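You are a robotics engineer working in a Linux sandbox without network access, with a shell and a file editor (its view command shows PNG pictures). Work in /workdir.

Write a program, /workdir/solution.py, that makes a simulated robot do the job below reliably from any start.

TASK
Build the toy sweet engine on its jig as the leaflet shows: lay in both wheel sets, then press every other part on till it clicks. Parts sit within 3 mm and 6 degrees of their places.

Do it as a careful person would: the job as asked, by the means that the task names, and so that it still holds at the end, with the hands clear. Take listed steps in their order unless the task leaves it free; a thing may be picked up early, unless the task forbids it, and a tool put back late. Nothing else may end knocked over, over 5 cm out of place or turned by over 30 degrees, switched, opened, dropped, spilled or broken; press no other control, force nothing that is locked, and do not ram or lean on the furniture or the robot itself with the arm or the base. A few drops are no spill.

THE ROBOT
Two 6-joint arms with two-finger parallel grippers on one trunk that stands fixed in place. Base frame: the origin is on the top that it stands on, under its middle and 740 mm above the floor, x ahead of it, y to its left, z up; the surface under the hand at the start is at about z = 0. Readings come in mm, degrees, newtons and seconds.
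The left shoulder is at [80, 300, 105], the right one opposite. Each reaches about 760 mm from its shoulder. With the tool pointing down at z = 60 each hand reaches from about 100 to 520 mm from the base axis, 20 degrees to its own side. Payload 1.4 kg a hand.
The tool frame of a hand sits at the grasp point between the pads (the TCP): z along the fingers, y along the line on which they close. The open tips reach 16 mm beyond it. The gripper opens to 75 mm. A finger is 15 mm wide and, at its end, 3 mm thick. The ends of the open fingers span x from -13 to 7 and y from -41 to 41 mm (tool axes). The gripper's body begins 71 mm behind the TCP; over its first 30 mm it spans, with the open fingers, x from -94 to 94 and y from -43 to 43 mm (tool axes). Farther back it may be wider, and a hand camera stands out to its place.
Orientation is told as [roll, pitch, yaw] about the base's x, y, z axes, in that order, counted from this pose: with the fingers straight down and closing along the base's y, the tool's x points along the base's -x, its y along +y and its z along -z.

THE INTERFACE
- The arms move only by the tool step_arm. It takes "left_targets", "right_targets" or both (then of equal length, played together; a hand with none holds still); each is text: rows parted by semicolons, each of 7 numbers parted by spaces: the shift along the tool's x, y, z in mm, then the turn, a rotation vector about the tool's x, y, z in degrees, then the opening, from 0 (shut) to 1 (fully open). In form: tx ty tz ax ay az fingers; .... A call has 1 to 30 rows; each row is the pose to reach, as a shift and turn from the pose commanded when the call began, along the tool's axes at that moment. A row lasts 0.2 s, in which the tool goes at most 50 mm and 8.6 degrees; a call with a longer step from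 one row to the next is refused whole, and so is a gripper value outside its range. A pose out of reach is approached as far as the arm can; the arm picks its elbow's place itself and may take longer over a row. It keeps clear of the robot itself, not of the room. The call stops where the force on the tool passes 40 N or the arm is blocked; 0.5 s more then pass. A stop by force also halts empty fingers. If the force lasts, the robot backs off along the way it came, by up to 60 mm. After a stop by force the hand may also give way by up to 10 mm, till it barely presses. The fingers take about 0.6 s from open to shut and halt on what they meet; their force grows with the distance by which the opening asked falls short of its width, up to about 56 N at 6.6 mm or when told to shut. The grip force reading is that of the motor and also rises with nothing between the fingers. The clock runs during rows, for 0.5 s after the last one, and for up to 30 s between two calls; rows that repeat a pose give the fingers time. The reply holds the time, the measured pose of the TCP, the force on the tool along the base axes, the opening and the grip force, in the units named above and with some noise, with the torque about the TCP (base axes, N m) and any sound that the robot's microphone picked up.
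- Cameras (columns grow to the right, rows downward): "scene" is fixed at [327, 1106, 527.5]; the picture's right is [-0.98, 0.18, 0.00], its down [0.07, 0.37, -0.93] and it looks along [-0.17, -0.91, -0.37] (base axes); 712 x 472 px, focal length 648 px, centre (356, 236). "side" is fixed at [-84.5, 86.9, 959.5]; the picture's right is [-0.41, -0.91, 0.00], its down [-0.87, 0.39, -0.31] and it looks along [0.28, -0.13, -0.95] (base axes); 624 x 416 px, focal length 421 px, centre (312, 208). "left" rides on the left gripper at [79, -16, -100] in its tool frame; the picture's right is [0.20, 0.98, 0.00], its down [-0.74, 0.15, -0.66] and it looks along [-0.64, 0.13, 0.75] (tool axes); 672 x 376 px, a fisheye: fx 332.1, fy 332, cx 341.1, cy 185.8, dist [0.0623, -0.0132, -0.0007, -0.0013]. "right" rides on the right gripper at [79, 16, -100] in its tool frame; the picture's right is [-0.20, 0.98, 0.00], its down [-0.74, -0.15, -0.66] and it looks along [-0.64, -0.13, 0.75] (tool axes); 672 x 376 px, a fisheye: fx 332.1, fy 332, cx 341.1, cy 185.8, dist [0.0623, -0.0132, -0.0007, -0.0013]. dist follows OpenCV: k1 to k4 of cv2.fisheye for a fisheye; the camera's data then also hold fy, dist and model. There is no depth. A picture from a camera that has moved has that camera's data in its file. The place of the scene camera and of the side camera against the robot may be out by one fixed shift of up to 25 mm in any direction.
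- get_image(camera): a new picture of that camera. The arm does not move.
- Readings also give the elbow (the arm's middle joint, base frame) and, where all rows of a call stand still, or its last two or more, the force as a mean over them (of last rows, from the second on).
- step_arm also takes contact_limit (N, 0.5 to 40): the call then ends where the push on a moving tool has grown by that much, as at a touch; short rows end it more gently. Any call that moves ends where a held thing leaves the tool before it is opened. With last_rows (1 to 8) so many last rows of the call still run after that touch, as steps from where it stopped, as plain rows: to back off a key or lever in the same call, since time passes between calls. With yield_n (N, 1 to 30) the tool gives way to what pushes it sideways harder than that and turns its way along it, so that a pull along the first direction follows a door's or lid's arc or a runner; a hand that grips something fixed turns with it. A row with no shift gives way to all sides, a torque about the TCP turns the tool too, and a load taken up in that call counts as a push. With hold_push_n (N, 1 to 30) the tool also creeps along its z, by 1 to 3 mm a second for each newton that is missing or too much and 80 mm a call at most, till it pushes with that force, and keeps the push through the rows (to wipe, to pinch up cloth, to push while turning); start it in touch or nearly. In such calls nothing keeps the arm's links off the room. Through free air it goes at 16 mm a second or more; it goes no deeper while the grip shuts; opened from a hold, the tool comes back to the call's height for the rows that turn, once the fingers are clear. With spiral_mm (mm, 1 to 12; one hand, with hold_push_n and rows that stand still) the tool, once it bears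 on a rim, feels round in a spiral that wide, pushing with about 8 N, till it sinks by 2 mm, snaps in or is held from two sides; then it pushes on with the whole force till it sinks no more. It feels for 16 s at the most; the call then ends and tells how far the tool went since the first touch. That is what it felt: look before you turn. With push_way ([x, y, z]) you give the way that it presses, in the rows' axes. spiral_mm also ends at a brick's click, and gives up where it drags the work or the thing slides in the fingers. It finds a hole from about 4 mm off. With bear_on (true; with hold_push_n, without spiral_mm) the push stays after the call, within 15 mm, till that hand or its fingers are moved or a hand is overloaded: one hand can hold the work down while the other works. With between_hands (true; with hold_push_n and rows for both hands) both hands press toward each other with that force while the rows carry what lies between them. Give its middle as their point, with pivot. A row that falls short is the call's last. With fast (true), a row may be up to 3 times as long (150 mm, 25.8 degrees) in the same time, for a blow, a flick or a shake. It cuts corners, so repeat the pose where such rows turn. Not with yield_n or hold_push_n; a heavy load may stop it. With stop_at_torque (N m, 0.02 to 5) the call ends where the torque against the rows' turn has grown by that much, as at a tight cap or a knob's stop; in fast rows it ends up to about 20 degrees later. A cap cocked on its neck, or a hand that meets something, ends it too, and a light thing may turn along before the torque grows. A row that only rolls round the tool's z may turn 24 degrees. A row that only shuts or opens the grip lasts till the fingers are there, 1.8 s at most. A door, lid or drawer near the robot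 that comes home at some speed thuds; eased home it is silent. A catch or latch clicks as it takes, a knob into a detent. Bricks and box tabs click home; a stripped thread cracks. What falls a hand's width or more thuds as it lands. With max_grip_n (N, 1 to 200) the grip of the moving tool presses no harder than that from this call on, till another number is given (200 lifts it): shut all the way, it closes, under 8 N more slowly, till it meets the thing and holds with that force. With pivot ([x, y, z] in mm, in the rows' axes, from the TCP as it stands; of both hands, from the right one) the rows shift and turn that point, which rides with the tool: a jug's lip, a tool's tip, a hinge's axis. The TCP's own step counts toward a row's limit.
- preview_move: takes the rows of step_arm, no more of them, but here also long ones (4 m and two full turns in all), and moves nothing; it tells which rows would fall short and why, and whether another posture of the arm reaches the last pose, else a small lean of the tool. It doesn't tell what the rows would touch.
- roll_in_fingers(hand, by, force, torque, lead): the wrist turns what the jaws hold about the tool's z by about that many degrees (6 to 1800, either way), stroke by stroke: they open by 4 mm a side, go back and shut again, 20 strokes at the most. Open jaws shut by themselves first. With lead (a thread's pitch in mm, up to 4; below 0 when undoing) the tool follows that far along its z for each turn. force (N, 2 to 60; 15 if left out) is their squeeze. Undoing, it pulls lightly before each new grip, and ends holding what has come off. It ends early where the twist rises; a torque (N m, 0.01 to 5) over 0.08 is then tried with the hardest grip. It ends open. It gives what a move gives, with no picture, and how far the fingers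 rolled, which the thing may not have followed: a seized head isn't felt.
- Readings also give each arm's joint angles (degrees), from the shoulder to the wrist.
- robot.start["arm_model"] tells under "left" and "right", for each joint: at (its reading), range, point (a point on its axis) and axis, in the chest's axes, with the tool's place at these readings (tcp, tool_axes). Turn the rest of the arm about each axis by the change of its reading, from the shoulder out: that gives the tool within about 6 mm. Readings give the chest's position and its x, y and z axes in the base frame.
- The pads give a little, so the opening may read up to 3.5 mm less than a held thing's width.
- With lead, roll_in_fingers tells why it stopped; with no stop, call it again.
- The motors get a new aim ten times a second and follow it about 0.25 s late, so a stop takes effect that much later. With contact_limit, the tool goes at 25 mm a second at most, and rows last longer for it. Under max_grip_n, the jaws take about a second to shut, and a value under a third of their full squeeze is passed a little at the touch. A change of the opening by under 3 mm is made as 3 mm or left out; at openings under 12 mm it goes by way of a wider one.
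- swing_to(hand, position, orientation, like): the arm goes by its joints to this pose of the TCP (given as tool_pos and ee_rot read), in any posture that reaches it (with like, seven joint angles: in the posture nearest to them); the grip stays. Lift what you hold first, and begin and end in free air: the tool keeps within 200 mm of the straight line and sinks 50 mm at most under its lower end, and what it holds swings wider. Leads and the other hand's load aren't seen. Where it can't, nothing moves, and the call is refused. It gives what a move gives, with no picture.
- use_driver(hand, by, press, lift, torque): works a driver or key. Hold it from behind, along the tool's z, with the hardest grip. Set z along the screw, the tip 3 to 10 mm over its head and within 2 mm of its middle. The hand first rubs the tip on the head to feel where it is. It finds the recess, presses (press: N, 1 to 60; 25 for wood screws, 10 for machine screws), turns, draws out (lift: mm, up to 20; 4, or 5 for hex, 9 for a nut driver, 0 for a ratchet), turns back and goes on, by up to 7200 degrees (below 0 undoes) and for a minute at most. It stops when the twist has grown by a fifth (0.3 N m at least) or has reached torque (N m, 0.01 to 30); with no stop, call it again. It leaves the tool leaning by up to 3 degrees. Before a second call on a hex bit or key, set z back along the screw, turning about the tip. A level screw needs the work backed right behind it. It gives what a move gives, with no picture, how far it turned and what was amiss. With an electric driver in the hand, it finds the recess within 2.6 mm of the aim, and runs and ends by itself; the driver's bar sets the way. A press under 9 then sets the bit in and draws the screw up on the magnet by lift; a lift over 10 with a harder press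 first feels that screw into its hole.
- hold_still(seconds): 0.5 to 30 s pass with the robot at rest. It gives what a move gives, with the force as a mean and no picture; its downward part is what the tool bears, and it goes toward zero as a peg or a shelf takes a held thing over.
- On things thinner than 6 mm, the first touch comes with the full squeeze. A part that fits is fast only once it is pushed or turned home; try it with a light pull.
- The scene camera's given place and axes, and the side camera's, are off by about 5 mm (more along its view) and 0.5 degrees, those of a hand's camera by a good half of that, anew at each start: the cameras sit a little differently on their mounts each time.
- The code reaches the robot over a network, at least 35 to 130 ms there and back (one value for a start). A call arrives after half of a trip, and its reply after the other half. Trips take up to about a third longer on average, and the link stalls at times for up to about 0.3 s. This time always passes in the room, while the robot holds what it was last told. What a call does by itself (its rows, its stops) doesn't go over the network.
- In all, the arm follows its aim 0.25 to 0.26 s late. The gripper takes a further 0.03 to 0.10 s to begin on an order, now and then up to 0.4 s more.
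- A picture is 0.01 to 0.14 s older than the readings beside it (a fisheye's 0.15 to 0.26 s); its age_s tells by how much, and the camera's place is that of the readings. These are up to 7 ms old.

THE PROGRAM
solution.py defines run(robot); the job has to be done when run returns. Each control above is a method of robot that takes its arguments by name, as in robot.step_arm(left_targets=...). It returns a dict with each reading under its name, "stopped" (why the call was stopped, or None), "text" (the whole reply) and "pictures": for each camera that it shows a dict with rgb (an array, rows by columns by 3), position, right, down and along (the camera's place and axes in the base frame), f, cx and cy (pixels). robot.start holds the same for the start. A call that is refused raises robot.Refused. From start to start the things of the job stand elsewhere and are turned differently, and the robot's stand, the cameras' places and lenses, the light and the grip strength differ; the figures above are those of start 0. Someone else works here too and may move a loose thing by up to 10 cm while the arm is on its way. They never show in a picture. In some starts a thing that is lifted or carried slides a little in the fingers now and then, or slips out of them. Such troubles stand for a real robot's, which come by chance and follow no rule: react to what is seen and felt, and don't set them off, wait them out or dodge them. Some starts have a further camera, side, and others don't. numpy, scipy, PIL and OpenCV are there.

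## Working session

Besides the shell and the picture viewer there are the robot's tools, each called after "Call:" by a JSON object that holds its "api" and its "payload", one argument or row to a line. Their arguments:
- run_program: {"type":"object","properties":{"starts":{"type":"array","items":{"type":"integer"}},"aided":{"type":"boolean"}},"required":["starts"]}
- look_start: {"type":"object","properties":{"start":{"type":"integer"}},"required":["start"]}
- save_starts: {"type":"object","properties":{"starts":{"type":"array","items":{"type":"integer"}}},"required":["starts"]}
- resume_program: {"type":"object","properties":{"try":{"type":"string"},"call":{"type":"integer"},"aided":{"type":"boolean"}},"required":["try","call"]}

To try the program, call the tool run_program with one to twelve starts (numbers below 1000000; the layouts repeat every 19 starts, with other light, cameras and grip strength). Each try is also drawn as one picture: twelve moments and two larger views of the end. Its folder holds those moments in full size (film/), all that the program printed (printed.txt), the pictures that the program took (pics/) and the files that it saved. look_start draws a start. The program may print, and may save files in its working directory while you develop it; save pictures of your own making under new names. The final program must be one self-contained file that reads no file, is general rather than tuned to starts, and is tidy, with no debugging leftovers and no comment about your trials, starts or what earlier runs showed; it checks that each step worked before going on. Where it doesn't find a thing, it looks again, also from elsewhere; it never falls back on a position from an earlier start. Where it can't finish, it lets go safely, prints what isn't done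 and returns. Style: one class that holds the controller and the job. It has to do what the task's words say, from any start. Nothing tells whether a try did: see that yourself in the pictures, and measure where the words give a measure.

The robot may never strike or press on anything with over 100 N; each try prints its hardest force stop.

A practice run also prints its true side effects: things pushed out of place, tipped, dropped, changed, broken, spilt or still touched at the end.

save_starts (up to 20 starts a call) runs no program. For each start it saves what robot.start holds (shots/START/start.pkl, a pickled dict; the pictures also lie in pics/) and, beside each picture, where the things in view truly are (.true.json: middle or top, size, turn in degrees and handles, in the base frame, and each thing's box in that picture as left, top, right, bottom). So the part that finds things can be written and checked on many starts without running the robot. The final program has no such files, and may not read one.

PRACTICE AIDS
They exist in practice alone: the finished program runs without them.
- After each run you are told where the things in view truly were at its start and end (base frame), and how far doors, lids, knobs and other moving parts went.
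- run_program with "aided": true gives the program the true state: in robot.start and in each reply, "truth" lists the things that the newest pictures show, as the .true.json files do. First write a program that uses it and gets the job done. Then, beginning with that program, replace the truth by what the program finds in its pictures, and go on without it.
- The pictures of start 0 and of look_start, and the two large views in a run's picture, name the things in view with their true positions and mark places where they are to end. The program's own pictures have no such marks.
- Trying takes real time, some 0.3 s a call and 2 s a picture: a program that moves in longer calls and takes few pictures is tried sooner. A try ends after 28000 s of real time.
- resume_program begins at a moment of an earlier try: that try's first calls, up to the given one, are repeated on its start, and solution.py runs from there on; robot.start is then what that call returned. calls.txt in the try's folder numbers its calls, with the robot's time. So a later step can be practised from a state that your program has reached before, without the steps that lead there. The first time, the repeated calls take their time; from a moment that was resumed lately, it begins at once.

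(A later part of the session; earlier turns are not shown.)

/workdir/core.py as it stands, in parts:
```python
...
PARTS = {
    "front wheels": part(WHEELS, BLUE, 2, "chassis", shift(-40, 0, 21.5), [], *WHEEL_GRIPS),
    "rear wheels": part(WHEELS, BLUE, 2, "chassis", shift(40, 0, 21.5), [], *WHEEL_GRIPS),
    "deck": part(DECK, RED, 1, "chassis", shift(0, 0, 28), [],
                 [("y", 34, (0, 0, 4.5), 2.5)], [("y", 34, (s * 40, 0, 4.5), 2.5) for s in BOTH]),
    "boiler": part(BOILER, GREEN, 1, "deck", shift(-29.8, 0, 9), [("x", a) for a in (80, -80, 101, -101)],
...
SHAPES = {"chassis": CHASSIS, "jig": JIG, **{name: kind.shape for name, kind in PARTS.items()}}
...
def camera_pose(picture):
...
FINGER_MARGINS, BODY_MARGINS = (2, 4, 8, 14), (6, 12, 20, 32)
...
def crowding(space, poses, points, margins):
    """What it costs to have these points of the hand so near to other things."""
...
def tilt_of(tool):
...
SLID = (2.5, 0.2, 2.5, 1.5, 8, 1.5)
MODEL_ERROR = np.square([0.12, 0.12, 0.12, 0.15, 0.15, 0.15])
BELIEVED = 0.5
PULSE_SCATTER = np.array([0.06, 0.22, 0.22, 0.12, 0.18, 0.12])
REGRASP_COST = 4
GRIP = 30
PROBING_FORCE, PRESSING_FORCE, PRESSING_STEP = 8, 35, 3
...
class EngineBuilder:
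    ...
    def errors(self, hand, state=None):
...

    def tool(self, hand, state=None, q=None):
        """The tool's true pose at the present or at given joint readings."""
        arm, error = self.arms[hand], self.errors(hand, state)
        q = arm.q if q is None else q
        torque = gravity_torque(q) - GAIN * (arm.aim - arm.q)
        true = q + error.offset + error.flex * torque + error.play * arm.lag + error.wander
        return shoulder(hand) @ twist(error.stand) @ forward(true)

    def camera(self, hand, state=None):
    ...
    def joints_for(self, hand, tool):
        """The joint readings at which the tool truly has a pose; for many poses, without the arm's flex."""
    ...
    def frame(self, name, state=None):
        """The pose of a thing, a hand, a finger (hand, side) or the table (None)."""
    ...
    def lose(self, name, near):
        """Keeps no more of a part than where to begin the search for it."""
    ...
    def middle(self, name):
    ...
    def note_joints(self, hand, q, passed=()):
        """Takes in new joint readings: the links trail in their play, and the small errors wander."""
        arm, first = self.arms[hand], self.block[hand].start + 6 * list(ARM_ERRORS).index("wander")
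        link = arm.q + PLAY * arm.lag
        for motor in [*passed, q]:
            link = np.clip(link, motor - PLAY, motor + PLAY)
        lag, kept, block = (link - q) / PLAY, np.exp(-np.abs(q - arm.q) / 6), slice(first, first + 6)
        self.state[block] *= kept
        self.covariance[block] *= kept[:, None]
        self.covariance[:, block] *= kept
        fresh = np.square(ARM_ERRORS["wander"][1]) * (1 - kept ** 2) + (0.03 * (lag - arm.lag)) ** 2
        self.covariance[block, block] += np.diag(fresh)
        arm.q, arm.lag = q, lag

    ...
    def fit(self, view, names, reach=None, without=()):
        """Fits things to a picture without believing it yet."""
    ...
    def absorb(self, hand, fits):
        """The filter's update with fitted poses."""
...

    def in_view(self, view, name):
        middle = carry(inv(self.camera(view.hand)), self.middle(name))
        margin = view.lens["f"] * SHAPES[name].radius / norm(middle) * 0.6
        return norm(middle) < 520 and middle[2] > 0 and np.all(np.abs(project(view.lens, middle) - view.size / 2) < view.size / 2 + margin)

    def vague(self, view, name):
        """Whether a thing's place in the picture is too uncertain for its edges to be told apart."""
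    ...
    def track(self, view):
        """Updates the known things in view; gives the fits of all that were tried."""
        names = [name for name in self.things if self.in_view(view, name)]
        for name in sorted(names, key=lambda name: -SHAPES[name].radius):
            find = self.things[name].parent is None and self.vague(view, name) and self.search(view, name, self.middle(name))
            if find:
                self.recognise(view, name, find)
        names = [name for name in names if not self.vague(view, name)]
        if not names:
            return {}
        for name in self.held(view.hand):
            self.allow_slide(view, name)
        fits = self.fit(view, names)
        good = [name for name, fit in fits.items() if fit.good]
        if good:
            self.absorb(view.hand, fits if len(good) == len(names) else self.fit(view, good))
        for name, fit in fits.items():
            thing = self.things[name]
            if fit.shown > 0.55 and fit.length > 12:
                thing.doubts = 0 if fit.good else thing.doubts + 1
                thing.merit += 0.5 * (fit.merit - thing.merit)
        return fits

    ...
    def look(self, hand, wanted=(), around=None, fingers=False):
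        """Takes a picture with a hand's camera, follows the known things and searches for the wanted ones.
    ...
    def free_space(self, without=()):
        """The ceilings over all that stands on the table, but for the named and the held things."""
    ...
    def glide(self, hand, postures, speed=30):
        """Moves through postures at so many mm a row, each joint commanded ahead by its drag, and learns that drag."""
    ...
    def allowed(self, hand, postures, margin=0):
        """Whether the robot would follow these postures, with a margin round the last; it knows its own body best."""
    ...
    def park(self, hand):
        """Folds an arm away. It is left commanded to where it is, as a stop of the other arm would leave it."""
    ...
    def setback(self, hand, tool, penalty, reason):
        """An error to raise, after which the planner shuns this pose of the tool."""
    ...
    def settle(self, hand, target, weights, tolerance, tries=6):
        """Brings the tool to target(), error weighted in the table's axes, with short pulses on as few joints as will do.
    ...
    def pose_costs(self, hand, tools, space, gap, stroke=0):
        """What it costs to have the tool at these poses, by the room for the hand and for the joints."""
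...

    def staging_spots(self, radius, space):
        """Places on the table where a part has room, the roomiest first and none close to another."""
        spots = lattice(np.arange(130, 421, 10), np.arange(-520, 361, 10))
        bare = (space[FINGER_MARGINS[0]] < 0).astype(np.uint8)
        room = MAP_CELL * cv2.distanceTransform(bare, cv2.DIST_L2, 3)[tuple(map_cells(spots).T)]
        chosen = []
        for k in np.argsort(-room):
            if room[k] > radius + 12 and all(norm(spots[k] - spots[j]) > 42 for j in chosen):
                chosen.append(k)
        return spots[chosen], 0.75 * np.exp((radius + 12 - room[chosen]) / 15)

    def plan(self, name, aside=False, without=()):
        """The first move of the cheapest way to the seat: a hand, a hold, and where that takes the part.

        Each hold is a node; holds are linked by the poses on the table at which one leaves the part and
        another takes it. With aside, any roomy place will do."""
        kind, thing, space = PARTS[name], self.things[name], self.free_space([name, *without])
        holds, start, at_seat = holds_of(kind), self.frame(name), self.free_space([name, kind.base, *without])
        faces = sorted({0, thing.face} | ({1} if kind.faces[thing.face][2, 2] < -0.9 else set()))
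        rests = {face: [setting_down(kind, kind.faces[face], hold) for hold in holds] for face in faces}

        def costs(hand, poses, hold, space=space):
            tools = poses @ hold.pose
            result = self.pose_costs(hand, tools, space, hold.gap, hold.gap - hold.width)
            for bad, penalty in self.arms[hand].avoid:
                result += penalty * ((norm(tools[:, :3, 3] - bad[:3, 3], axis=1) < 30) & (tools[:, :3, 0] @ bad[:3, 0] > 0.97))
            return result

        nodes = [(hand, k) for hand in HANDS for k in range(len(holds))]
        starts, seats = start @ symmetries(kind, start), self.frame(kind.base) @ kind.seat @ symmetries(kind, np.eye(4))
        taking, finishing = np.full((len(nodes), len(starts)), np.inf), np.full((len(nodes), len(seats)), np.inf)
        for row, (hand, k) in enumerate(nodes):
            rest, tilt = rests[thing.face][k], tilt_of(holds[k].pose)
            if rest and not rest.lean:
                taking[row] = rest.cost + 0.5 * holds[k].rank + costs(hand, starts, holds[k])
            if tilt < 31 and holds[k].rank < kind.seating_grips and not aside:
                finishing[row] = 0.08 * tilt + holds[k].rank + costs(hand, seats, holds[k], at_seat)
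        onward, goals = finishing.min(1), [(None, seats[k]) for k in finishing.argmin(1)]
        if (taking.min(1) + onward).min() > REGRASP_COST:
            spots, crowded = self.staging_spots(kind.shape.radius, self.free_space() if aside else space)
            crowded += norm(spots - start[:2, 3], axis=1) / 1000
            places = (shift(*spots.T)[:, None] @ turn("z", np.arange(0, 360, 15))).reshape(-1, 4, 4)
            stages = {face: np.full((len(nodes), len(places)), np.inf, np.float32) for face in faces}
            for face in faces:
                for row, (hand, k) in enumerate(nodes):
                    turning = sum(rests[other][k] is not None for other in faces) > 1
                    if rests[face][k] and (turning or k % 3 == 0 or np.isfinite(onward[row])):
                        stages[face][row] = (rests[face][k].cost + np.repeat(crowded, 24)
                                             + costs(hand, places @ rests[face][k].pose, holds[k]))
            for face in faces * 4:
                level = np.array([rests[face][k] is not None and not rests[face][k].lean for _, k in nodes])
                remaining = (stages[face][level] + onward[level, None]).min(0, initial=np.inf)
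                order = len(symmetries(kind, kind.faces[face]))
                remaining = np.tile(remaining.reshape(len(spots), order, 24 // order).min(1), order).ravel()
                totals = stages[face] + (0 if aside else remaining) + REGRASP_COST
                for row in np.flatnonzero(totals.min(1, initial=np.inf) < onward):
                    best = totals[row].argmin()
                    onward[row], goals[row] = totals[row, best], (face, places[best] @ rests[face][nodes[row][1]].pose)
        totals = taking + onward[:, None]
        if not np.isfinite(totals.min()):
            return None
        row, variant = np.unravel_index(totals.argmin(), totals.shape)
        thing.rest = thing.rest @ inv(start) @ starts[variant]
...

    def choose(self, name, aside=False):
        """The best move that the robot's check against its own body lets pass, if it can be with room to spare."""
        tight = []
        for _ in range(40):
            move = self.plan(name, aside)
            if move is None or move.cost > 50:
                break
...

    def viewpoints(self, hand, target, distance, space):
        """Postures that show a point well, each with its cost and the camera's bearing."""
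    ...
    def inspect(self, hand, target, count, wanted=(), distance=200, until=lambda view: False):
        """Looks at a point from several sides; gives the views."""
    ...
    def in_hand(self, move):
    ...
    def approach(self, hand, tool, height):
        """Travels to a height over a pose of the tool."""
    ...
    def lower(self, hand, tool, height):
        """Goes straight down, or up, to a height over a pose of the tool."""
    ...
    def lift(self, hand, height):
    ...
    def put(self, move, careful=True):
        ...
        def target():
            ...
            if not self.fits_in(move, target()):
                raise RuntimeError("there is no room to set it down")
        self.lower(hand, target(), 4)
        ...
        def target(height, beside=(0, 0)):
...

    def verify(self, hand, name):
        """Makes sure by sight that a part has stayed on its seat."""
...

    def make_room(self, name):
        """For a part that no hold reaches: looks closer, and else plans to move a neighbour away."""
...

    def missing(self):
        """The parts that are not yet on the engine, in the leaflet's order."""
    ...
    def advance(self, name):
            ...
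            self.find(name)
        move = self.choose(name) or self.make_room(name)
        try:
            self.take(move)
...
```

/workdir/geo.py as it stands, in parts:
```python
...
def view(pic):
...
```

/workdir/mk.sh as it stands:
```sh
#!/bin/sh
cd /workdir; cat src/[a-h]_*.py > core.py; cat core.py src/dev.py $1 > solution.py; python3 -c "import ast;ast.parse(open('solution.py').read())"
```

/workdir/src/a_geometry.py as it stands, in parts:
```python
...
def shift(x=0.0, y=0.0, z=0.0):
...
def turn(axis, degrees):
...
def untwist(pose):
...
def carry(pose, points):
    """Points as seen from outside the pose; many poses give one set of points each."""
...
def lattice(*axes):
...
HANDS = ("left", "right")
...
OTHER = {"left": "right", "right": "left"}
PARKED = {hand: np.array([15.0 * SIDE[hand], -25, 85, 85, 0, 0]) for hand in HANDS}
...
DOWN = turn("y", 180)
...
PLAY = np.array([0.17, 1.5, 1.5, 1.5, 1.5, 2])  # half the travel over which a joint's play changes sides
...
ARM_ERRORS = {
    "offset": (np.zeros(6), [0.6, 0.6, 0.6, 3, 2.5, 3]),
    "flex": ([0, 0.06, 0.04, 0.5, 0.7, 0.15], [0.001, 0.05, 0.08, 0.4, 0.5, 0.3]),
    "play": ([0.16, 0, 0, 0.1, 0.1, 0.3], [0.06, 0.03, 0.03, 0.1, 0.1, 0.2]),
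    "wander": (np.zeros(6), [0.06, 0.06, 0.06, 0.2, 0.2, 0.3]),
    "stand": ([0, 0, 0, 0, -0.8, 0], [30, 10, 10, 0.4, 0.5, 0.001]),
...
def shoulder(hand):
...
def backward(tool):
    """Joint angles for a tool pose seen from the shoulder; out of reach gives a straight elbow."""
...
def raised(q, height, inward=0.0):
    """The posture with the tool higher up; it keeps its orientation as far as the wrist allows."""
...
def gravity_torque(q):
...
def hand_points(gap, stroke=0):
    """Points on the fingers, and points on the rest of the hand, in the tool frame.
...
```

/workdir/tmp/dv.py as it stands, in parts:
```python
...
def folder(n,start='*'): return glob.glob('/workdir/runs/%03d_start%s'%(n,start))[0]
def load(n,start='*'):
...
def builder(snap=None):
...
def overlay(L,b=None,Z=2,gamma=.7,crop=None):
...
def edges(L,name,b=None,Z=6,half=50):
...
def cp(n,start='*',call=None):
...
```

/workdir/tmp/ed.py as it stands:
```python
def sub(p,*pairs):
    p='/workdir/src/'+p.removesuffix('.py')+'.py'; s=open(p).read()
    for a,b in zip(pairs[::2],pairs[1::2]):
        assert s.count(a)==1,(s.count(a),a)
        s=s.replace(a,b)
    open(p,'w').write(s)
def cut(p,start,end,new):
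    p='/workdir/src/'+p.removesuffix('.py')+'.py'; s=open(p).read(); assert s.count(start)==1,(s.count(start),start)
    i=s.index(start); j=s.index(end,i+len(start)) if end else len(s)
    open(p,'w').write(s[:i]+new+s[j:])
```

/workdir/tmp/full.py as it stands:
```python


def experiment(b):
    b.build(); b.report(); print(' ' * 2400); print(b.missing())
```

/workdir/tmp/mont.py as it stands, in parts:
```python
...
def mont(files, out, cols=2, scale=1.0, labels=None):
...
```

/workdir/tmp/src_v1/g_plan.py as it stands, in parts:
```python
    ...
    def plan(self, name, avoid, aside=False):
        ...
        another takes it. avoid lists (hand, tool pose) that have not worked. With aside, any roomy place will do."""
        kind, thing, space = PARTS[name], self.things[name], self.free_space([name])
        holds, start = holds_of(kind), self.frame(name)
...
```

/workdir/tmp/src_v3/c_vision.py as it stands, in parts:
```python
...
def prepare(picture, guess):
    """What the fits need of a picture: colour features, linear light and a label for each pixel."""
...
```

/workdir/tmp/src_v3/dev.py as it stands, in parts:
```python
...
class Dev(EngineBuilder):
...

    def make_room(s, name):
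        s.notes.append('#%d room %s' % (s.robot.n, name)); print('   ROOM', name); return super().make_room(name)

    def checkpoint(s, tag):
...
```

View /workdir/tmp/a.png

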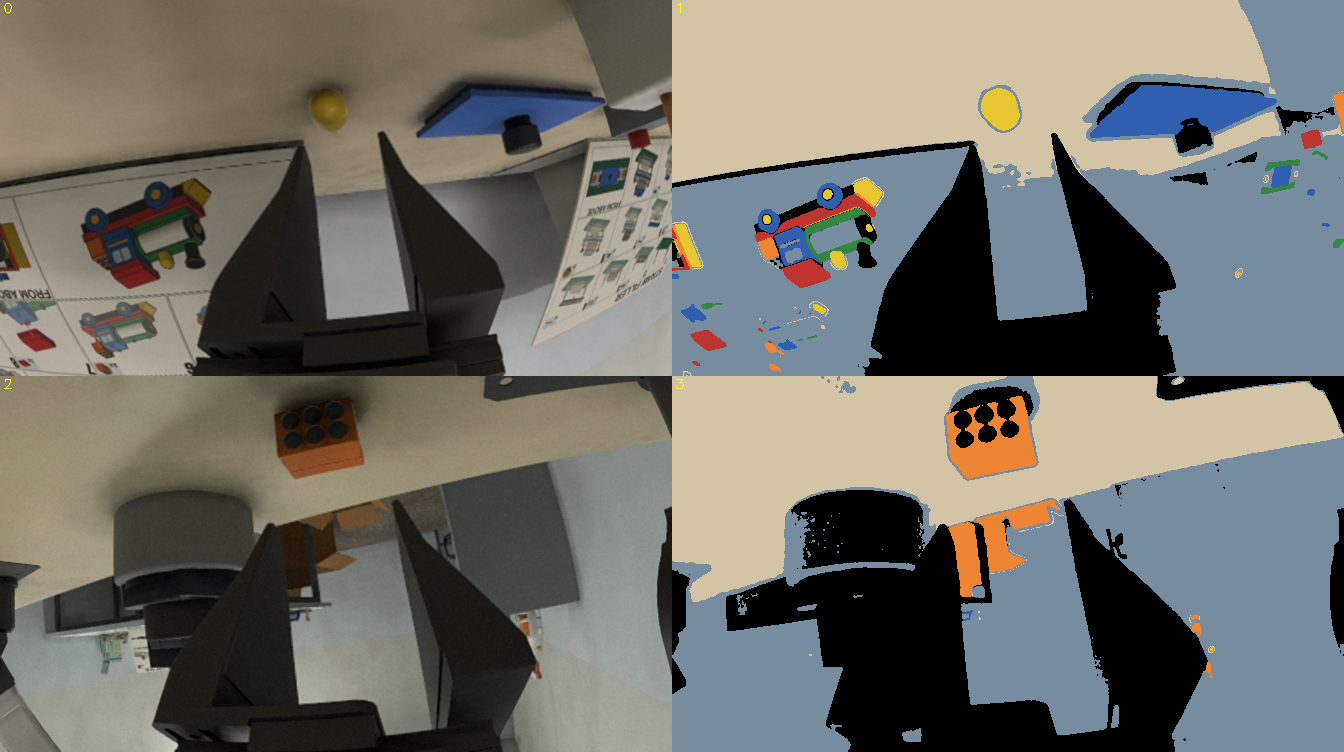

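```bash
cd /workdir && cat > tmp/x.py <<'E'
from dv import *
ims=[]
for st,n,name in ((10,668,'dome'),(14,512,'bunker')):
    G=load(20,st); L=G['at'][n]; b=builder(L['before']); V=prepare(L['picture'],None); V.hand=L['hand']
    f=b.fit(V,[name])[name]; print({k:v for k,v in vars(f).items() if np.ndim(v)==0},b.camera(V.hand)[:3,3],b.middle(name),b.vague(V,name))
    ims+=[overlay(L,builder(L['before']),Z=3,crop=(240,0,400,160)),edges(L,name,builder(L['before']))]
mont(ims,'/workdir/tmp/a.png',4,.7)
E
python3 tmp/x.py; sed -n 100,274p src/c_vision.py
```

```text
{'length': np.float64(42.08552729781312), 'found': np.float64(0.1362884870805853), 'shown': np.float64(1.0000000040160641), 'merit': np.float64(0.22466102119003578), 'presence': np.float64(0.22466102119003578), 'good': np.False_, 'surprise': np.float64(0.05225462664976467)} [277.21 162.32  60.37] [400.58 207.99   7.61] False
{'length': np.float64(236.29517313978437), 'found': np.float64(0.16203515618286654), 'shown': np.float64(1.0000000034602077), 'merit': np.float64(0.18498037277553334), 'presence': np.float64(0.19394911809504783), 'good': np.False_, 'surprise': np.float64(4.477253554464529)} [ 173.42 -167.18   82.96] [  52.51 -123.27   10.4 ] False
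    sight = -pose[:3, 3] @ pose[:3, :3] - model.points
    a, b = [(normals * sight).sum(1) for normals in model.normals]
    rows = np.flatnonzero((a * b < 0) | (model.sharp & (a > 0) & (b > 0)))
    points = carry(pose, model.points[rows])
    pixels = project(view.lens, points)
    inside = (pixels > 3).all(1) & (pixels < view.size - 4).all(1) & (points[:, 2] > 10)
    rows, points, pixels = rows[inside], points[inside], pixels[inside]
    along = 10 * (project(view.lens, points + 0.1 * model.spans[rows] @ pose[:3, :3].T) - pixels)
    length, distance = norm(along, axis=1) + 1e-9, norm(points, axis=1)
    across = along[:, ::-1] * (1, -1) / length[:, None]
    directions = rays(view.lens, np.vstack([pixels, pixels - 1.2 * across, pixels + 1.2 * across]))
    depth, colour, owner = [x.reshape(3, -1) for x in cast([item, *others], directions)]
    seen = (depth[0] > distance - 0.35) & (owner[1:] == 0).any(0) & ~((owner[1:] > 0) & (depth[1:] < distance - 4)).any(0)
    weight, cell = np.minimum(length[seen] / 3, 1.5), np.unique(pixels[seen] // 4 @ (1000, 1), return_inverse=True)[1]
    return Record(points=model.points[rows[seen]], across=across[seen], sides=colour[1:, seen],
                  weight=weight / np.maximum(np.bincount(cell, weight)[cell] / 2.5, 1), plain=(colour[1] == colour[2])[seen])


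def profiles(image, pixels, across, steps):
    along = across[:, ::-1] * (-1, 1)
    spots = [(pixels + k * along)[:, None] + steps[:, None] * across[:, None] for k in (-1, 0, 1)]
    return sum(cv2.remap(image, s.astype(np.float32), None, cv2.INTER_CUBIC, borderMode=cv2.BORDER_REPLICATE) for s in spots) / 3


def find_edges(view, edge, pixels, reach):
    """For each sample: how far off the picture's edge is, in pixels, and how sure that is (0 to 1)."""
    steps = np.arange(-reach - 2.5, reach + 2.6, 0.5)
    colours, light = profiles(view.features, pixels, edge.across, steps), profiles(view.light, pixels, edge.across, steps)
    change, slope, steps = colours[:, 6:] - colours[:, :-6], norm(light[:, 4:-2] - light[:, 2:-4], axis=2), steps[3:-3]
    before, after = PALETTE[edge.sides]
    contrast = (after - before) / np.maximum(norm(after - before, axis=1), 0.1)[:, None] ** 2
    merit = np.einsum("nsk,nk->ns", change, contrast)
    merit = np.where(edge.plain[:, None], np.clip(np.abs(change[..., 0]) / 0.25, 0, 1.5), merit.clip(0, 1) + 0.1 * merit.clip(0, 2))
    merit /= 1 + np.minimum(((colours[:, :-6, 1:] - before[:, None, 1:]) ** 2).sum(2),
                            ((colours[:, 6:, 1:] - after[:, None, 1:]) ** 2).sum(2)) / 0.36
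    rows = np.arange(len(pixels))
    best = (merit * np.exp(-0.5 * (steps / (1.2 * reach)) ** 2))[:, 2:-2].argmax(1) + 2
    nearby = np.clip(best[:, None] + np.arange(-3, 4), 1, len(steps) - 2)
    top = nearby[rows, slope[rows[:, None], nearby].argmax(1)]
    left, middle, right = (slope[rows, top + k] for k in (-1, 0, 1))
    peak = (middle >= left) & (middle >= right)
    offset = steps[top] + peak * 0.25 * (left - right) / np.minimum(left - 2 * middle + right, -1e-3)
    strength = middle / 12 / (light[rows, top + 3].mean(1).clip(1) / 64) ** 0.55
    return offset, np.clip((merit[rows, best] - 0.15) / 0.22, 0, 1) * np.where(peak, 1, 0.2) * strength.clip(0, 1) ** 2


def align(view, items, others, spread, reach):
    """Moves the items onto the picture's edges, as far as their joint covariance lets them.

    Steps are twists about each item's centre. Gives the new items and, for each, the
    information matrix and gradient of its edges and the share of them that were found in place."""
    starts = [pose @ shift(*model.centre) for model, pose in items]
    step, stiffness = np.zeros((len(items), 6)), inv(spread)
    reaches = [r for r in (24, 16, 10, 6) if r < 1.5 * reach] + [4, 3, 2]
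    for number, reach in enumerate(reaches):
        if number == 0 or reach in (10, 4, 2):
            edges = [outline(view, item, items[:k] + items[k + 1:] + others) for k, item in enumerate(items)]
        terms = []
        for (model, pose), edge in zip(items, edges):
            if len(edge.points) == 0:
                terms.append((np.zeros((0, 6)), np.zeros(0), np.zeros(0)))
                continue
            pixels = project(view.lens, carry(pose, edge.points + 0.01 * np.eye(4, 3, -1)[:, None]))
            gradient = ((pixels[1:] - pixels[0]) * edge.across).sum(2).T / 0.01
            offset, sure = find_edges(view, edge, pixels[0], reach)
            jacobian = np.c_[gradient, np.radians(np.cross(edge.points - model.centre, gradient))]
            terms.append((jacobian, offset, sure * edge.weight * np.where(edge.plain, 0.5 * (reach < 5), 1)))
        change = np.zeros_like(step)
        for scale in (0.6, 0.6, 0.4, 0.25, 0.25):
            weights = [w / (1 + ((r - j @ c) / (scale * reach)) ** 2) / (0.75 * reach ** 2) for (j, r, w), c in zip(terms, change)]
            information = [j.T @ (j * w[:, None]) for (j, _, _), w in zip(terms, weights)]
            pull = np.array([j.T @ (w * r) for (j, r, _), w in zip(terms, weights)])
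            change = np.linalg.solve(block_diag(*information) + stiffness, pull.ravel() - stiffness @ step.ravel()).reshape(-1, 6)
        step += change
        items = [(model, start @ twist(s) @ shift(*-model.centre)) for (model, _), start, s in zip(items, starts, step)]
    fits = []
    for edge, (j, r, w), h, g, c in zip(edges, terms, information, pull, change):
        length = (edge.weight * np.where(edge.plain, 0.15, 1)).sum()
        found = (w * np.where(edge.plain, 0.3, 1) * np.exp(-0.5 * (r - j @ c) ** 2)).sum()
        fits.append(Record(information=h, gradient=g - h @ c, length=length, found=found / (length + 1e-6)))
    return items, fits


def window_round(view, middle, radius, count=700):
    """Rays and labels of pixels that cover a ball given in the camera frame, and the share inside the picture."""
    grid = lattice(*[np.linspace(-1, 1, round((count * 4 / np.pi) ** 0.5))] * 2)
    side = np.cross(middle, (0, 1, 0.01))
    axes = np.array([side / norm(side), np.cross(middle, side) / norm(np.cross(middle, side))])
    points = middle + radius * grid[norm(grid, axis=1) <= 1] @ axes
    pixels = np.rint(project(view.lens, points)).astype(int)
    inside = (pixels >= 0).all(1) & (pixels < view.size).all(1) & (points[:, 2] > 10)
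    labels = view.labels[pixels[:, 1].clip(0, view.size[1] - 1), pixels[:, 0].clip(0, view.size[0] - 1)]
    return Record(rays=points / norm(points, axis=1, keepdims=True), labels=labels, inside=inside)


def overlap(patch, item, behind):
    """How well an item explains a patch, how well the patch bears the item out, and the share of it in sight.
    behind is what cast gives there for all else that is known. Black may be shade, unless the item is all black."""
    depth, colour, owner = cast([item], patch.rays)
    shown, colours = (depth < behind[0]) & patch.inside, item[0].colours
    stray = patch.labels[(behind[1] < BLACK) & ~shown & patch.inside]
    weights = np.select([stray > BLACK, stray == BLACK], [1, 1 if colours.max() == BLACK else 0.2])
    agreeing, area = LIKENESS[colour, patch.labels][shown].sum(), shown.sum() + 1e-6
    return (agreeing / (area + weights.sum()), agreeing / (area + np.isin(stray, colours[colours > BLACK]).sum()),
            area / max((owner == 0).sum(), 1))


def silhouettes(view, items, margin):
    """A mask of the pixels on or near the items."""
    mask = np.zeros(view.labels.shape, np.uint8)
    for model, pose in items:
        points = carry(pose, model.points)
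        if points[:, 2].max() > 10:
            for corners in model.solids:
                middles = (corners[:, None] + corners[None, ::max(1, len(corners) // 8)]).reshape(-1, 3) / 2
                points = carry(pose, np.vstack([corners, middles]))
                if (points[:, 2] > 1).sum() > 2:
                    cv2.fillConvexPoly(mask, cv2.convexHull(np.rint(project(view.lens, points[points[:, 2] > 1])).astype(np.int32)), 1)
    return cv2.dilate(mask, np.ones((2 * margin + 1,) * 2, np.uint8)) > 0


def on_level(camera, direction, height):
    """Where a ray of the camera meets a level plane."""
    direction = camera[:3, :3] @ direction
    return camera[:3, 3] + direction * (height - camera[2, 3]) / min(direction[2], -0.01)


def colour_seeds(view, camera, kind, hidden):
    """Directions of the blobs on the table that have a part's colour and roughly its size."""
    mask = cv2.morphologyEx(((view.labels == kind.colour) & ~hidden).astype(np.uint8), cv2.MORPH_OPEN, np.ones((3, 3)))
    _, _, stats, centroids = cv2.connectedComponentsWithStats(mask)
    coloured = rays(view.lens, np.argwhere(mask[::2, ::2])[:, ::-1] * 2.0)
    height, seeds = carry(kind.faces[0], kind.key)[2], []
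    for area, direction in zip(stats[1:, cv2.CC_STAT_AREA], rays(view.lens, centroids[1:])):
        place = on_level(camera, direction, height)
        distance = norm(place - camera[:3, 3])
        angle = kind.key_radius / distance
        filling = area / (np.pi * (angle * view.lens["f"]) ** 2)
        if distance > 600 or not (-30 < place[0] < 580 and abs(place[1]) < 620 and 0.03 < filling < 1.5):
            continue
        for width in (2, 1.5, 1.25, 1.25):
            middle = coloured[coloured @ direction > np.cos(width * angle)].sum(0) + 1e-6 * direction
            direction = middle / norm(middle)
        if all(direction @ other < np.cos(0.3 * angle) for other in seeds):
            seeds.append(direction)
    return seeds


def rough_poses(view, camera, kind, direction, others):
    """The best few resting poses (merit, face, pose) of a part for a blob, judged by colours alone.
    A blob with no table round it, such as a drawing on the leaflet, has none."""
    eye, height = inv(camera), carry(kind.faces[0], kind.key)[2]
    radius = 1.2 * norm(kind.shape.corners - kind.key, axis=1).max()
    middle = carry(eye, on_level(camera, direction, height))
    patch = window_round(view, middle, radius + 12, 400)
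    ring, expected = patch.inside & (norm(np.cross(patch.rays, middle), axis=1) > radius), cast(others, patch.rays)[1]
    if (ring & (expected == TABLE) & (patch.labels != TABLE)).sum() > 0.6 * ring.sum():
        return []
    patch = window_round(view, middle, radius, 900)
    behind, found = cast(others, patch.rays), []
    for number, face in enumerate(kind.faces):
        key, poses, merits = carry(face, kind.key), [], []
        for yaw in range(0, 360 // (kind.order if abs(face[2, 2]) > 0.99 else 1), 12 if radius > 60 else 20):
            pose = shift(*on_level(camera, direction, key[2])) @ turn("z", yaw) @ shift(*-key) @ face
            depth, colour, _ = cast([(kind.shape, eye @ pose)], patch.rays)
            mine = (colour == kind.colour) & (depth < behind[0]) & patch.inside
            if mine.sum() > 15:
                pose = shift(*on_level(camera, direction, key[2]) - on_level(camera, patch.rays[mine].mean(0), key[2])) @ pose
            poses.append(pose)
            merits.append(overlap(patch, (kind.shape, eye @ pose), behind)[0])
        peaks = (merits >= np.roll(merits, 1)) & (merits >= np.roll(merits, -1))
        found += [(merits[k], number, poses[k]) for k in np.flatnonzero(peaks)]
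    return sorted(found, key=lambda entry: -entry[0])[:6]
```

View /workdir/tmp/a.png

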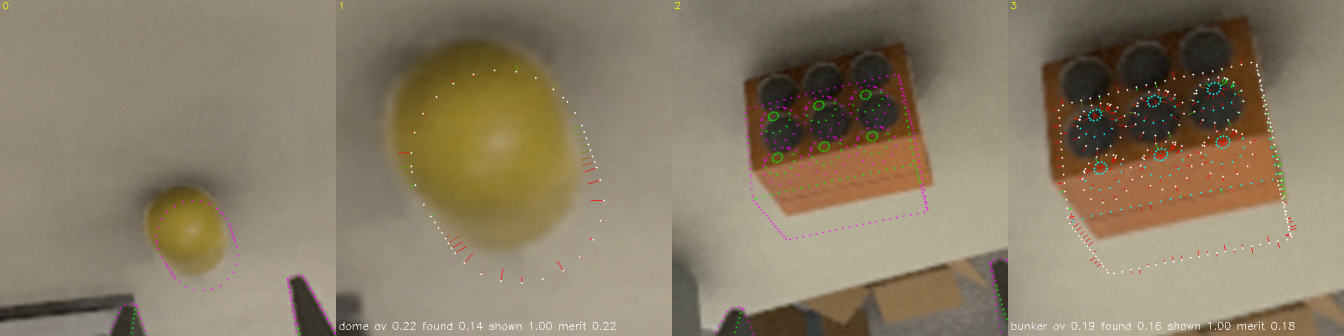

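```bash
cd /workdir && cat > tmp/x.py <<'E'
from dv import *
for st,ns,name in ((10,(666,668,682,684,695,697,699),'dome'),(14,(495,512,522),'bunker')):
    G=load(20,st); C={n:r for n,nm,k,r in G['calls']}
    for n in ns:
        if n not in G['at']: continue
        L=G['at'][n]; h=L['hand']; b=builder(L['before']); a=b.arms[h]; V=prepare(L['picture'],None); V.hand=h
        q2=backward(inv(shoulder(h))@camera_pose(L['picture'])@inv(a.mount))
        i=b.block[h].start+18; s0=b.state.copy(); b.covariance[i+3,i+3]+=4; b.covariance[i+4,i+4]+=4;b.covariance[i+5,i+5]+=4; b.covariance[i+1,i+1]+=.3
        f=b.fit(V,[name]); b.absorb(h,f)
        print(st,n,h,'q',a.q,'aim-q',a.aim-a.q,'lag',a.lag.round(1),'\n    tq',gravity_torque(a.q),'F',C[n-1][h+'_force'],'dq',(q2-a.q).round(2),'p %.2f'%f[name].presence,(b.state-s0)[i:i+6],L['picture']['age_s'])
E
python3 tmp/x.py
```

```text
10 666 right q [60.08 58.69 38.82 46.14 19.02 29.3 ] aim-q [-0.42  1.2  -1.14 -1.28 -0.39 -0.06] lag [ 1.  -1.   1.   1.  -0.9 -0.7] 
    tq [ 0.   13.31  6.03  0.88 -0.13 -0.  ] F [-6.0, -11.3, -2.8] dq [-0.02 -0.01 -0.08 -0.14  0.    0.1 ] p 0.78 [ 0.    0.14  0.   -0.29 -0.35  0.06] 0.178
10 668 right q [60.09 57.73 43.46 41.5  19.51 30.27] aim-q [-0.49 -2.44  0.99 -1.16  0.71  0.75] lag [ 0.8 -0.4 -1.   1.  -1.  -1. ] 
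    tq [ 0.   13.28  6.07  0.91 -0.13 -0.01] F [7.7, 14.3, 2.1] dq [-0.04 -0.11  0.3  -0.23 -0.08  0.01] p 0.76 [ 0.   -0.27 -0.   -0.33 -0.17 -0.14] 0.165
10 682 left q [-24.85   5.86 120.58  29.03 -30.97 -46.19] aim-q [-0.45  0.6   0.97 -1.66 -0.81 -0.4 ] lag [ 1. -1. -1.  1.  1.  1.] 
    tq [ 0.    6.24  5.37  0.59  0.24 -0.  ] F [0.8, 0.7, 2.4] dq [-0.09  0.07 -0.05 -0.17 -0.11  0.06] p 0.85 [ 0.    0.31  0.   -0.57 -0.16 -0.16] 0.187
10 684 left q [-24.94   6.99 122.88  24.91 -31.48 -46.85] aim-q [-0.49  1.04  0.76 -0.88 -0.83 -0.61] lag [ 1. -1. -1.  1.  1.  1.] 
    tq [ 0.    6.29  5.25  0.61  0.25 -0.  ] F [1.2, 1.3, 3.6] dq [-0.    0.08 -0.04 -0.1  -0.06  0.1 ] p 0.70 [ 0.    0.11  0.   -0.84 -0.18 -0.2 ] 0.187
14 495 right q [ 75.36 -20.23 137.66  60.43 -39.43 -97.08] aim-q [ 0.61  0.02  1.06 -1.39 -0.91 -0.04] lag [-1.  -0.1 -1.   1.   1.   1. ] 
    tq [0.   2.14 5.09 0.06 0.33 0.01] F [-0.1, 0.5, 2.8] dq [-0.03 -0.14  0.09 -0.25  0.12 -0.06] p 0.64 [ 0.01  0.05  0.    0.52 -2.11 -0.27] 0.187
14 512 right q [ 75.61 -20.21 137.84  59.05 -38.6  -96.21] aim-q [ 0.57  0.6   0.41 -0.55 -1.27 -0.71] lag [-1. -1. -1.  1.  1.  1.] 
    tq [0.   2.17 5.11 0.09 0.32 0.01] F [-0.2, 0.1, 2.4] dq [ 0.   -0.14  0.09 -0.09  0.05 -0.1 ] p 0.67 [ 0.01 -0.02 -0.   -0.35 -1.86  0.48] 0.168
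14 522 right q [ 74.94 -20.4  137.99  59.02 -38.54 -96.39] aim-q [ 0.03  0.15  0.58 -0.51 -1.12 -0.29] lag [ 1.   0.6 -1.   1.   1.   1. ] 
    tq [0.   2.15 5.12 0.1  0.32 0.01] F [-1.3, 0.8, 3.4] dq [ 0.11 -0.07  0.11 -0.26  0.04  0.13] p 0.67 [ 0.01 -0.02 -0.01  0.09 -1.8   0.5 ] 0.185
```

```bash
cd /workdir && cat > tmp/x.py <<'E'
from dv import *
R=[];DQ={}
for st in (1,2,3,5,6,8,10,14):
    G=load(20,st); M={m[0]:m for m in G['moves']}; last={}
    for L in G['looks']:
        h=L['hand']; a=L['before']['arms'][h]; q=L['after']['arms'][h].q; i=36*HANDS.index(h)
        if L['n']-1 in M: DQ.setdefault(M[L['n']-1][4],[]).append(q-a.q)
        if L['n']>100 and h in last and np.abs(q-last[h]).max()>20:
            b=builder(L['before']); b.note_joints(h,q); c0=b.camera(h); c1=builder(L['after']).camera(h)
            R.append(np.r_[st,L['n'],q,untwist(inv(c0)@c1)])
        last[h]=q
    for h in HANDS:
        print(st,h[0],*[builder(G['looks'][k]['after']).errors(h).offset[3:].round(1) for k in (35,80,-1)],builder(G['looks'][-1]['after']).errors(h).flex)
R=np.array(R); print(len(R),R[:,8:].std(0))
for k,v in DQ.items(): print(k,len(v),np.std(v,0),np.abs(v).max(0))
e=norm(R[:,11:],axis=1); print(np.percentile(e,[50,90,97,100])); print(R[np.argsort(-e)[:8]].round(1))
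E
python3 tmp/x.py
```

```text
1 l [ 4.   2.5 -3.6] [ 4.2  2.5 -3.5] [ 4.3  2.4 -3.5] [0.   0.04 0.02 0.25 0.79 0.5 ]
1 r [ 2.8 -1.3 -0.2] [ 2.7 -1.3 -0.3] [ 2.7 -1.4 -0.4] [0.   0.05 0.01 0.55 0.55 0.5 ]
2 l [ 2.1 -2.3 -0. ] [ 2.2 -2.3 -0.1] [ 2.2 -2.3 -0.2] [0.   0.06 0.03 0.61 0.81 0.42]
2 r [-1.6 -2.5 -1.7] [-1.8 -2.5 -1.7] [-1.8 -2.4 -1.6] [0.   0.02 0.02 0.64 0.79 0.52]
3 l [-0.7 -1.5 -3.5] [-0.7 -1.4 -3.5] [-0.5 -1.4 -3.5] [0.   0.04 0.01 0.57 0.56 0.76]
3 r [-0.7 -2.2 -2.1] [-0.6 -2.2 -2.1] [-0.5 -2.1 -2.1] [ 0.    0.04 -0.01  0.84  0.79  0.6 ]
5 l [0.8 1.7 1.9] [0.8 1.7 1.9] [0.8 1.7 2. ] [0.   0.05 0.01 0.43 0.62 0.56]
5 r [-4.  -1.9  4.2] [-4.  -1.9  4.2] [-4.  -2.   4.5] [0.   0.02 0.02 0.56 0.66 0.59]
6 l [1.4 0.5 5.1] [1.6 0.5 5.2] [1.6 0.5 5.1] [0.   0.05 0.01 0.7  1.05 0.5 ]
6 r [0.3 0.9 3.4] [0.6 0.9 3.5] [0.5 1.  3.5] [0.   0.04 0.02 0.44 0.86 1.07]
8 l [-2.4  0.1  0.6] [-2.2 -0.   0.5] [-2.2  0.   0.6] [0.   0.05 0.01 0.58 0.92 0.64]
8 r [ 1.5 -0.4 -1. ] [ 1.8 -0.3 -0.9] [ 1.8 -0.3 -0.9] [0.   0.06 0.02 0.65 0.76 0.51]
10 l [-1.9  0.8  1.4] [-2.3  0.7  1.4] [-2.3  0.7  1.2] [0.   0.04 0.02 0.74 0.69 0.54]
10 r [ 0.8  0.4 -3.5] [ 0.8  0.5 -3.3] [ 0.9  0.5 -3.3] [0.   0.05 0.02 0.64 0.84 0.56]
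14 l [-1.2  0.3  1.6] [-1.   0.3  1.5] [-1.2  0.4  1.6] [0.   0.05 0.02 0.51 0.89 0.76]
14 r [ 6.4 -1.6  0.9] [ 6.6 -1.6  0.9] [ 6.7 -1.8  0.7] [0.   0.06 0.01 0.56 0.63 0.64]
381 [0.63 0.36 0.61 0.2  0.2  0.17]
glide 1336 [0.06 0.08 0.11 0.12 0.09 0.08] [0.22 0.4  0.49 0.63 0.34 0.4 ]
set_gap 159 [0.05 0.07 0.09 0.1  0.08 0.06] [0.23 0.28 0.28 0.41 0.26 0.27]
settle 314 [0.04 0.07 0.11 0.1  0.1  0.05] [0.12 0.29 0.47 0.33 0.25 0.2 ]
press 12 [0.05 0.06 0.09 0.1  0.11 0.06] [0.11 0.13 0.21 0.21 0.2  0.13]
sink 6 [0.03 0.05 0.09 0.06 0.08 0.05] [0.05 0.1  0.22 0.12 0.15 0.15]
[0.25 0.51 0.66 1.36]
[[ 14.  695.   86.8 -29.5 139.   62.6  22.5  83.4  -1.2   0.3  -3.6   1.3  -0.1  -0.2]
 [  6.  236.    8.3  -0.3 115.9  64.9  -1.2  20.4  -0.7  -0.7  -1.    0.6  -0.8  -0.1]
 [ 14.  500.  106.  -17.5 119.9  71.6   0.6 -60.3  -0.8   0.    1.8  -0.6   0.7  -0.2]
 [  2.  809.  -53.5 -21.2 138.7  43.2  29.9  58.3  -2.5  -0.9  -1.6   0.5   0.1  -0.8]
 [  2.  158.   46.6  46.8  55.2  79.6   1.5 -57.7  -0.3   2.6  -1.9  -0.6  -0.4  -0.4]
 [ 14.  395.   70.8  31.4  70.2  70.9   0.1 -21.6   1.4  -0.7  -0.6   0.5   0.6   0.3]
 [ 14.  517.  105.9 -17.  119.1  71.5   0.7 -60.5   0.7  -0.4   1.2  -0.4   0.6   0.3]
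 [  3.  674.  -55.6  11.2  92.5  66.7   4.5  18.9  -0.2  -1.   -1.5   0.7  -0.2   0. ]]
```

```bash
cd /workdir/tmp && cat > p.py <<'E'
from ed import *
sub('e_belief','''        arm, first = self.arms[hand], self.block[hand].start + 6 * list(ARM_ERRORS).index("wander")
''','''        arm, block = self.arms[hand], self.wander(hand)
''','''        lag, kept, block = (link - q) / PLAY, np.exp(-np.abs(q - arm.q) / 6), slice(first, first + 6)
''','''        lag, kept = (link - q) / PLAY, np.exp(-np.abs(q - arm.q) / 6)
''','''    def tool(self, hand, state=None, q=None):''','''    def wander(self, hand):
        """Where the state keeps the errors of an arm that belong to its present posture alone."""
        first = self.block[hand].start + 6 * list(ARM_ERRORS).index("wander")
        return slice(first, first + 6)

    def tool(self, hand, state=None, q=None):''',
'''    def in_view(self''','''    def allow_sway(self, view, fits):
        """Frees the estimate of the arm's posture if things then fit the picture clearly better; gives their fits."""
        covariance, block = self.covariance.copy(), self.wander(view.hand)
        self.covariance[block, block] += np.diag(np.square(SWAY))
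        freer = self.fit(view, list(fits))
        if sum((freer[name].presence - fit.presence) * fit.shown for name, fit in fits.items()) > 0.25:
            return freer
        self.covariance = covariance
        return fits

    def in_view(self''',
'''        good = [name for name, fit in fits.items() if fit.good]
''','''        if any(fit.shown > 0.55 and not fit.good for fit in fits.values()):
            fits = self.allow_sway(view, fits)
        good = [name for name, fit in fits.items() if fit.good]
''','''MODEL_ERROR =''','''SWAY = (0.2, 0.3, 0.3, 0.8, 1, 0.8)  # of the joints
MODEL_ERROR =''')
sub('g_plan','def plan(self, name, aside=False, without=()):','def plan(self, name):',
'''another takes it. With aside, any roomy place will do."""''','another takes it."""',
'self.free_space([name, *without])','self.free_space([name])','self.free_space([name, kind.base, *without])','self.free_space([name, kind.base])',
' and not aside:',':','self.free_space() if aside else space','space','(0 if aside else remaining)','remaining')
cut('g_plan','    def choose(self','    def viewpoints(','''    def reaches(self, hand, tool, gap, margin):
        """Whether the robot's check against its own body lets the hand come down to a pose, with room to spare."""
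        self.park(OTHER[hand])
        q, self.arms[hand].opening = self.joints_for(hand, tool), gap / 75
        return self.allowed(hand, [PARKED[hand] * (0, 1, 1, 1, 1, 1), raised(q, np.array(60.0)), q], margin)

    def choose(self, name):
        """The best move that the robot lets pass."""
        tight = []
        for _ in range(40):
            move = self.plan(name)
            if move is None or move.cost > HOPELESS:
                break
            for tool in (self.frame(name) @ move.hold.pose, move.pose @ move.hold.pose):
                if not any(np.allclose(tool, other) for other in tight) and not self.reaches(move.hand, tool, move.hold.gap, 9):
                    tight.append(tool)
                    self.arms[move.hand].avoid.append((tool, 3 if self.reaches(move.hand, tool, move.hold.gap, 4) else HOPELESS))
                    break
            else:
                return move
        return None

    def shoves(self, name):
        """Pushes with shut fingers that bring a part to where the hands have more room: (hand, start, end), the best first."""
        pose, middle, space = self.frame(name), self.middle(name)[:2], self.free_space([name])
        corners, ways = carry(pose, SHAPES[name].corners), turn("z", np.arange(0, 360, 15))[:, :2, 0]
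        sides = ConvexHull(corners[:, :2] - middle).equations
        contacts = middle - ways / (ways @ sides[:, :2].T / sides[:, 2]).max(1, keepdims=True)
        steps = shift(*np.multiply.outer(ways.T, SHOVE_STATIONS))
        upright = (steps[:, 1:, None] @ shift(*middle, 18) @ turn("z", np.arange(0, 360, 30)) @ DOWN).reshape(-1, 4, 4)
        cramped = np.min([self.pose_costs(hand, upright, space, 50, 25) for hand in HANDS], 0)
        cramped = cramped.reshape(len(ways), -1, 2, 6).min(2).clip(0, 10).mean(2)
        rubbing = crowding(space, (shift(z=9) @ steps[:, 1:] @ pose).reshape(-1, 4, 4), SHAPES[name].points[::10], FINGER_MARGINS)
        outcomes = 2 * cramped + rubbing.reshape(len(ways), -1).clip(0, 10).cumsum(1) + 0.01 * SHOVE_STATIONS[1:]
        yaw, pitch, roll, height = lattice(np.arange(0, 360, 30), (-40, -20, 0, 20, 40), (-20, 0, 20),
                                           [h for h in (4, 9, 14) if h < corners[:, 2].max() - 5]).T
        tools = turn("z", yaw) @ turn("y", pitch) @ turn("x", roll) @ DOWN @ shift(-1, 0, -16)
        tools = shift(z=height - carry(tools, hand_points(0)[0])[..., 2].min(1)) @ tools
        paths, options = (shift(*contacts.T)[:, None] @ steps)[:, :, None] @ tools, []
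        for hand in HANDS:
            costs = np.stack([self.pose_costs(hand, paths[:, k].reshape(-1, 4, 4), space if k else self.free_space(), 3)
                              .reshape(len(ways), -1) for k in range(len(SHOVE_STATIONS))], 1)
            costs = np.maximum.accumulate(costs, 1)[:, 1:] + outcomes[..., None] + 0.03 * tilt_of(tools) + 0.1 * height
            costs += self.shunned(hand, paths[:, :1])
            options += [(costs[way, far, k], hand, paths[way, 0, k], paths[way, far + 1, k])
                        for (way, k), far in np.ndenumerate(costs.argmin(1)) if costs[way, far, k] < HOPELESS]
        return [option[1:] for option in sorted(options, key=lambda option: option[0])]

''')
sub('g_plan','''    def staging_spots(''','''    def shunned(self, hand, tools):
        """The penalties of poses near those at which something went wrong."""
        return sum(penalty * ((norm(tools[..., :3, 3] - bad[:3, 3], axis=-1) < 30) & (tools[..., :3, 0] @ bad[:3, 0] > 0.97))
                   for bad, penalty in self.arms[hand].avoid)

    def staging_spots(''')
cut('g_plan','''            result = self.pose_costs(hand, tools, space, hold.gap''','''
        nodes = ''','''            return self.pose_costs(hand, tools, space, hold.gap, hold.gap - hold.width) + self.shunned(hand, tools)
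''')
sub('e_belief','REGRASP_COST = 4\n','REGRASP_COST, HOPELESS = 4, 50\nSHOVE_STATIONS = np.array([-16, 25, 50, 75])  # how far the fingers are past their first touch of a part\n')
cut('h_job','    def make_room(self','    def missing(','''    def look_closer(self, name):
        """For a part that no hold reaches: maps the room round it and round its seat better, and plans again."""
        for spot in (self.middle(name), self.middle(PARTS[name].base)):
            self.inspect(HANDS[int(spot[1] < 0)], spot, 3, [name])
        if name not in self.things:
            raise RuntimeError("it is not where it was")
        return self.choose(name)

''')
sub('h_job','''        move = self.choose(name) or self.make_room(name)
''','''        move = self.choose(name) or self.look_closer(name)
        if move is None:
            self.shove(name)
            return
''','''    def verify(self''','''    def shove(self, name):
        """Pushes a part that no hold reaches along the table."""
        height = carry(self.frame(name), SHAPES[name].corners)[:, 2].max() + 10
        for hand, start, end in self.shoves(name)[:300]:
            if self.reaches(hand, start, 3, 5) and self.reaches(hand, end, 3, 5):
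                break
        else:
            raise RuntimeError("no hand can get at it")
        self.approach(hand, start, height)
        try:
            self.look(hand)
            self.settle(hand, lambda: shift(z=height) @ start, (1, 1, 0.2, 0.2, 0.2, 0.2), 2)
            self.lower(hand, start, 0)
            self.glide(hand, [self.joints_for(hand, tool) for tool in np.linspace(start, end, 6)[1:]], 3)
        finally:
            self.lose(name, end[:3, 3])
            self.lift(hand, height + 30)

    def verify(self''','''raise RuntimeError("there is no room to set it down")''','''raise self.setback(hand, target(), 3, "there is no room to set it down")''')
sub('dev','''    def make_room(s, name):
        s.notes.append('#%d room %s' % (s.robot.n, name)); print('   ROOM', name); return super().make_room(name)''','''    def look_closer(s, name):
        s.notes.append('#%d room %s' % (s.robot.n, name)); print('   ROOM', name); return super().look_closer(name)

    def shove(s, name):
        s.notes.append('#%d shove %s' % (s.robot.n, name)); s.checkpoint('shove ' + name); print('   SHOVE', name, s.middle(name)); super().shove(name); print('   SHOVED to', s.middle(name))''')
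E
python3 p.py; cd ..; ./mk.sh tmp/full.py; cat > tmp/x.py <<'E'
from dv import *
for n,st,call,name in ((20,0,145,'front wheels'),(20,5,594,'roof'),(18,13,152,'deck'),(18,11,144,'rear wheels'),(17,7,None,'chimney'),(18,1,553,'cab')):
    b=cp(n,st,call); t=time.time(); o=b.shoves(name); print(st,name,b.middle(name),len(o),'%.1fs'%(time.time()-t))
    for h,s,e in o[:3]+o[100:101]: print('   ',h,s[:3,3].round(),e[:3,3].round(),'tilt %.0f'%tilt_of(s),b.joints_for(h,s).round())
G=load(20,10); L=G['at'][413]; b=cp(20,10,max(c for c in [int(f.split('_')[-1][:-4]) for f in glob.glob(folder(20,10)+'/cp_*')] if c<413)); m=b.plan('bunker'); vars(b).update(L['after'])
T=m.pose@inv(b.in_hand(m)); f,body=hand_points(m.hold.gap); print(m.pose[:3,3],tilt_of(T),carry(T,body)[:,2].min(),carry(m.pose@m.hold.pose,body)[:,2].min(),[crowding(b.free_space(),T[None],p,FINGER_MARGINS) for p in (f,body)])
E
python3 tmp/x.py
```

```text
0 front wheels [170.11 263.72  13.96] 966 0.4s
    left [151. 279.  21.] [198. 232.  21.] tilt 28 [-27. -19. 146.  71. -20. -93.]
    left [151. 279.  31.] [198. 232.  31.] tilt 28 [-27. -20. 145.  73. -20. -93.]
    left [151. 279.  26.] [198. 232.  26.] tilt 28 [-27. -20. 146.  72. -20. -93.]
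    left [194. 294.  31.] [174. 259.  31.] tilt 20 [-29.  -5. 138.  61. -11.  31.]
5 roof [ 126.18 -168.5     6.43] 1711 0.2s
    right [  81. -168.   20.] [ 147. -168.   20.] tilt 0 [ 89. -22. 147.  60.   1. -66.]
    right [ 138. -209.   20.] [ 127. -170.   20.] tilt 0 [ 28. -22. 148.  60.   2.  53.]
    left [  81. -168.   20.] [ 147. -168.   20.] tilt 0 [-94.  48.  59.  71.  -1.  85.]
    right [  97. -144.   21.] [ 175. -190.   21.] tilt 20 [ 67.  12. 124.  69.  -1.   1.]
13 deck [330.09  69.17   7.36] 1359 0.3s
    right [345.  97.  26.] [312.  40.  26.] tilt 28 [50. 32. 89. 33.  1. 46.]
    left [345.  97.  26.] [312.  40.  26.] tilt 28 [-45.  25.  97.  56. -28. -51.]
    left [350. 101.  25.] [317.  44.  25.] tilt 0 [-38.  28.  92.  57.   0.  19.]
    left [358.  96.  21.] [294.  31.  21.] tilt 28 [-44.  27.  95.  55. -28. -49.]
11 rear wheels [390.79 167.73  14.08] 1401 0.4s
    left [413. 181.  26.] [334. 135.  26.] tilt 20 [-21.  19. 105.  42. -13. -48.]
    left [413. 189.  20.] [366. 142.  20.] tilt 0 [-24.  23. 101.  54.   2.  97.]
    left [417. 182.  25.] [338. 136.  25.] tilt 0 [-25.  29.  91.  58.   2.  67.]
    left [415. 176.  21.] [327. 152.  21.] tilt 20 [-20.  18. 108.  34.  -4. -18.]
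7 chimney [331.61 161.83   8.81] 3996 0.4s
    left [308. 154.  30.] [371. 172.  30.] tilt 0 [-38.  13. 112.  56.  -1.  50.]
    left [306. 168.  30.] [370. 151.  30.] tilt 0 [-36.  11. 115.  56.  -1.  52.]
    left [310. 184.  30.] [357. 138.  30.] tilt 0 [-16.   7. 120.  55.  -1. -78.]
    left [305. 182.  30.] [362. 149.  30.] tilt 20 [-11.  -0. 131.  38.  14. -45.]
1 cab [85.65 13.35 15.95] 1657 0.6s
    left [ 73. -20.  20.] [118.  59.  20.] tilt 20 [-85.  33.  87.  68.  15.  42.]
    left [ 73. -20.  25.] [118.  59.  25.] tilt 20 [-85.  32.  86.  69.  15.  42.]
    left [ 65. -15.  25.] [129.  49.  25.] tilt 20 [-86.  31.  88.  68.  15.  41.]
    left [ 92. -27.  26.] [92. 64. 26.] tilt 28 [-73.  42.  79.  81.  10. -61.]
[ 128.18 -120.      1.45] 45.645010775961254 1.6499013293622617 9.833491164986436 [array([0.]), array([0.])]
```

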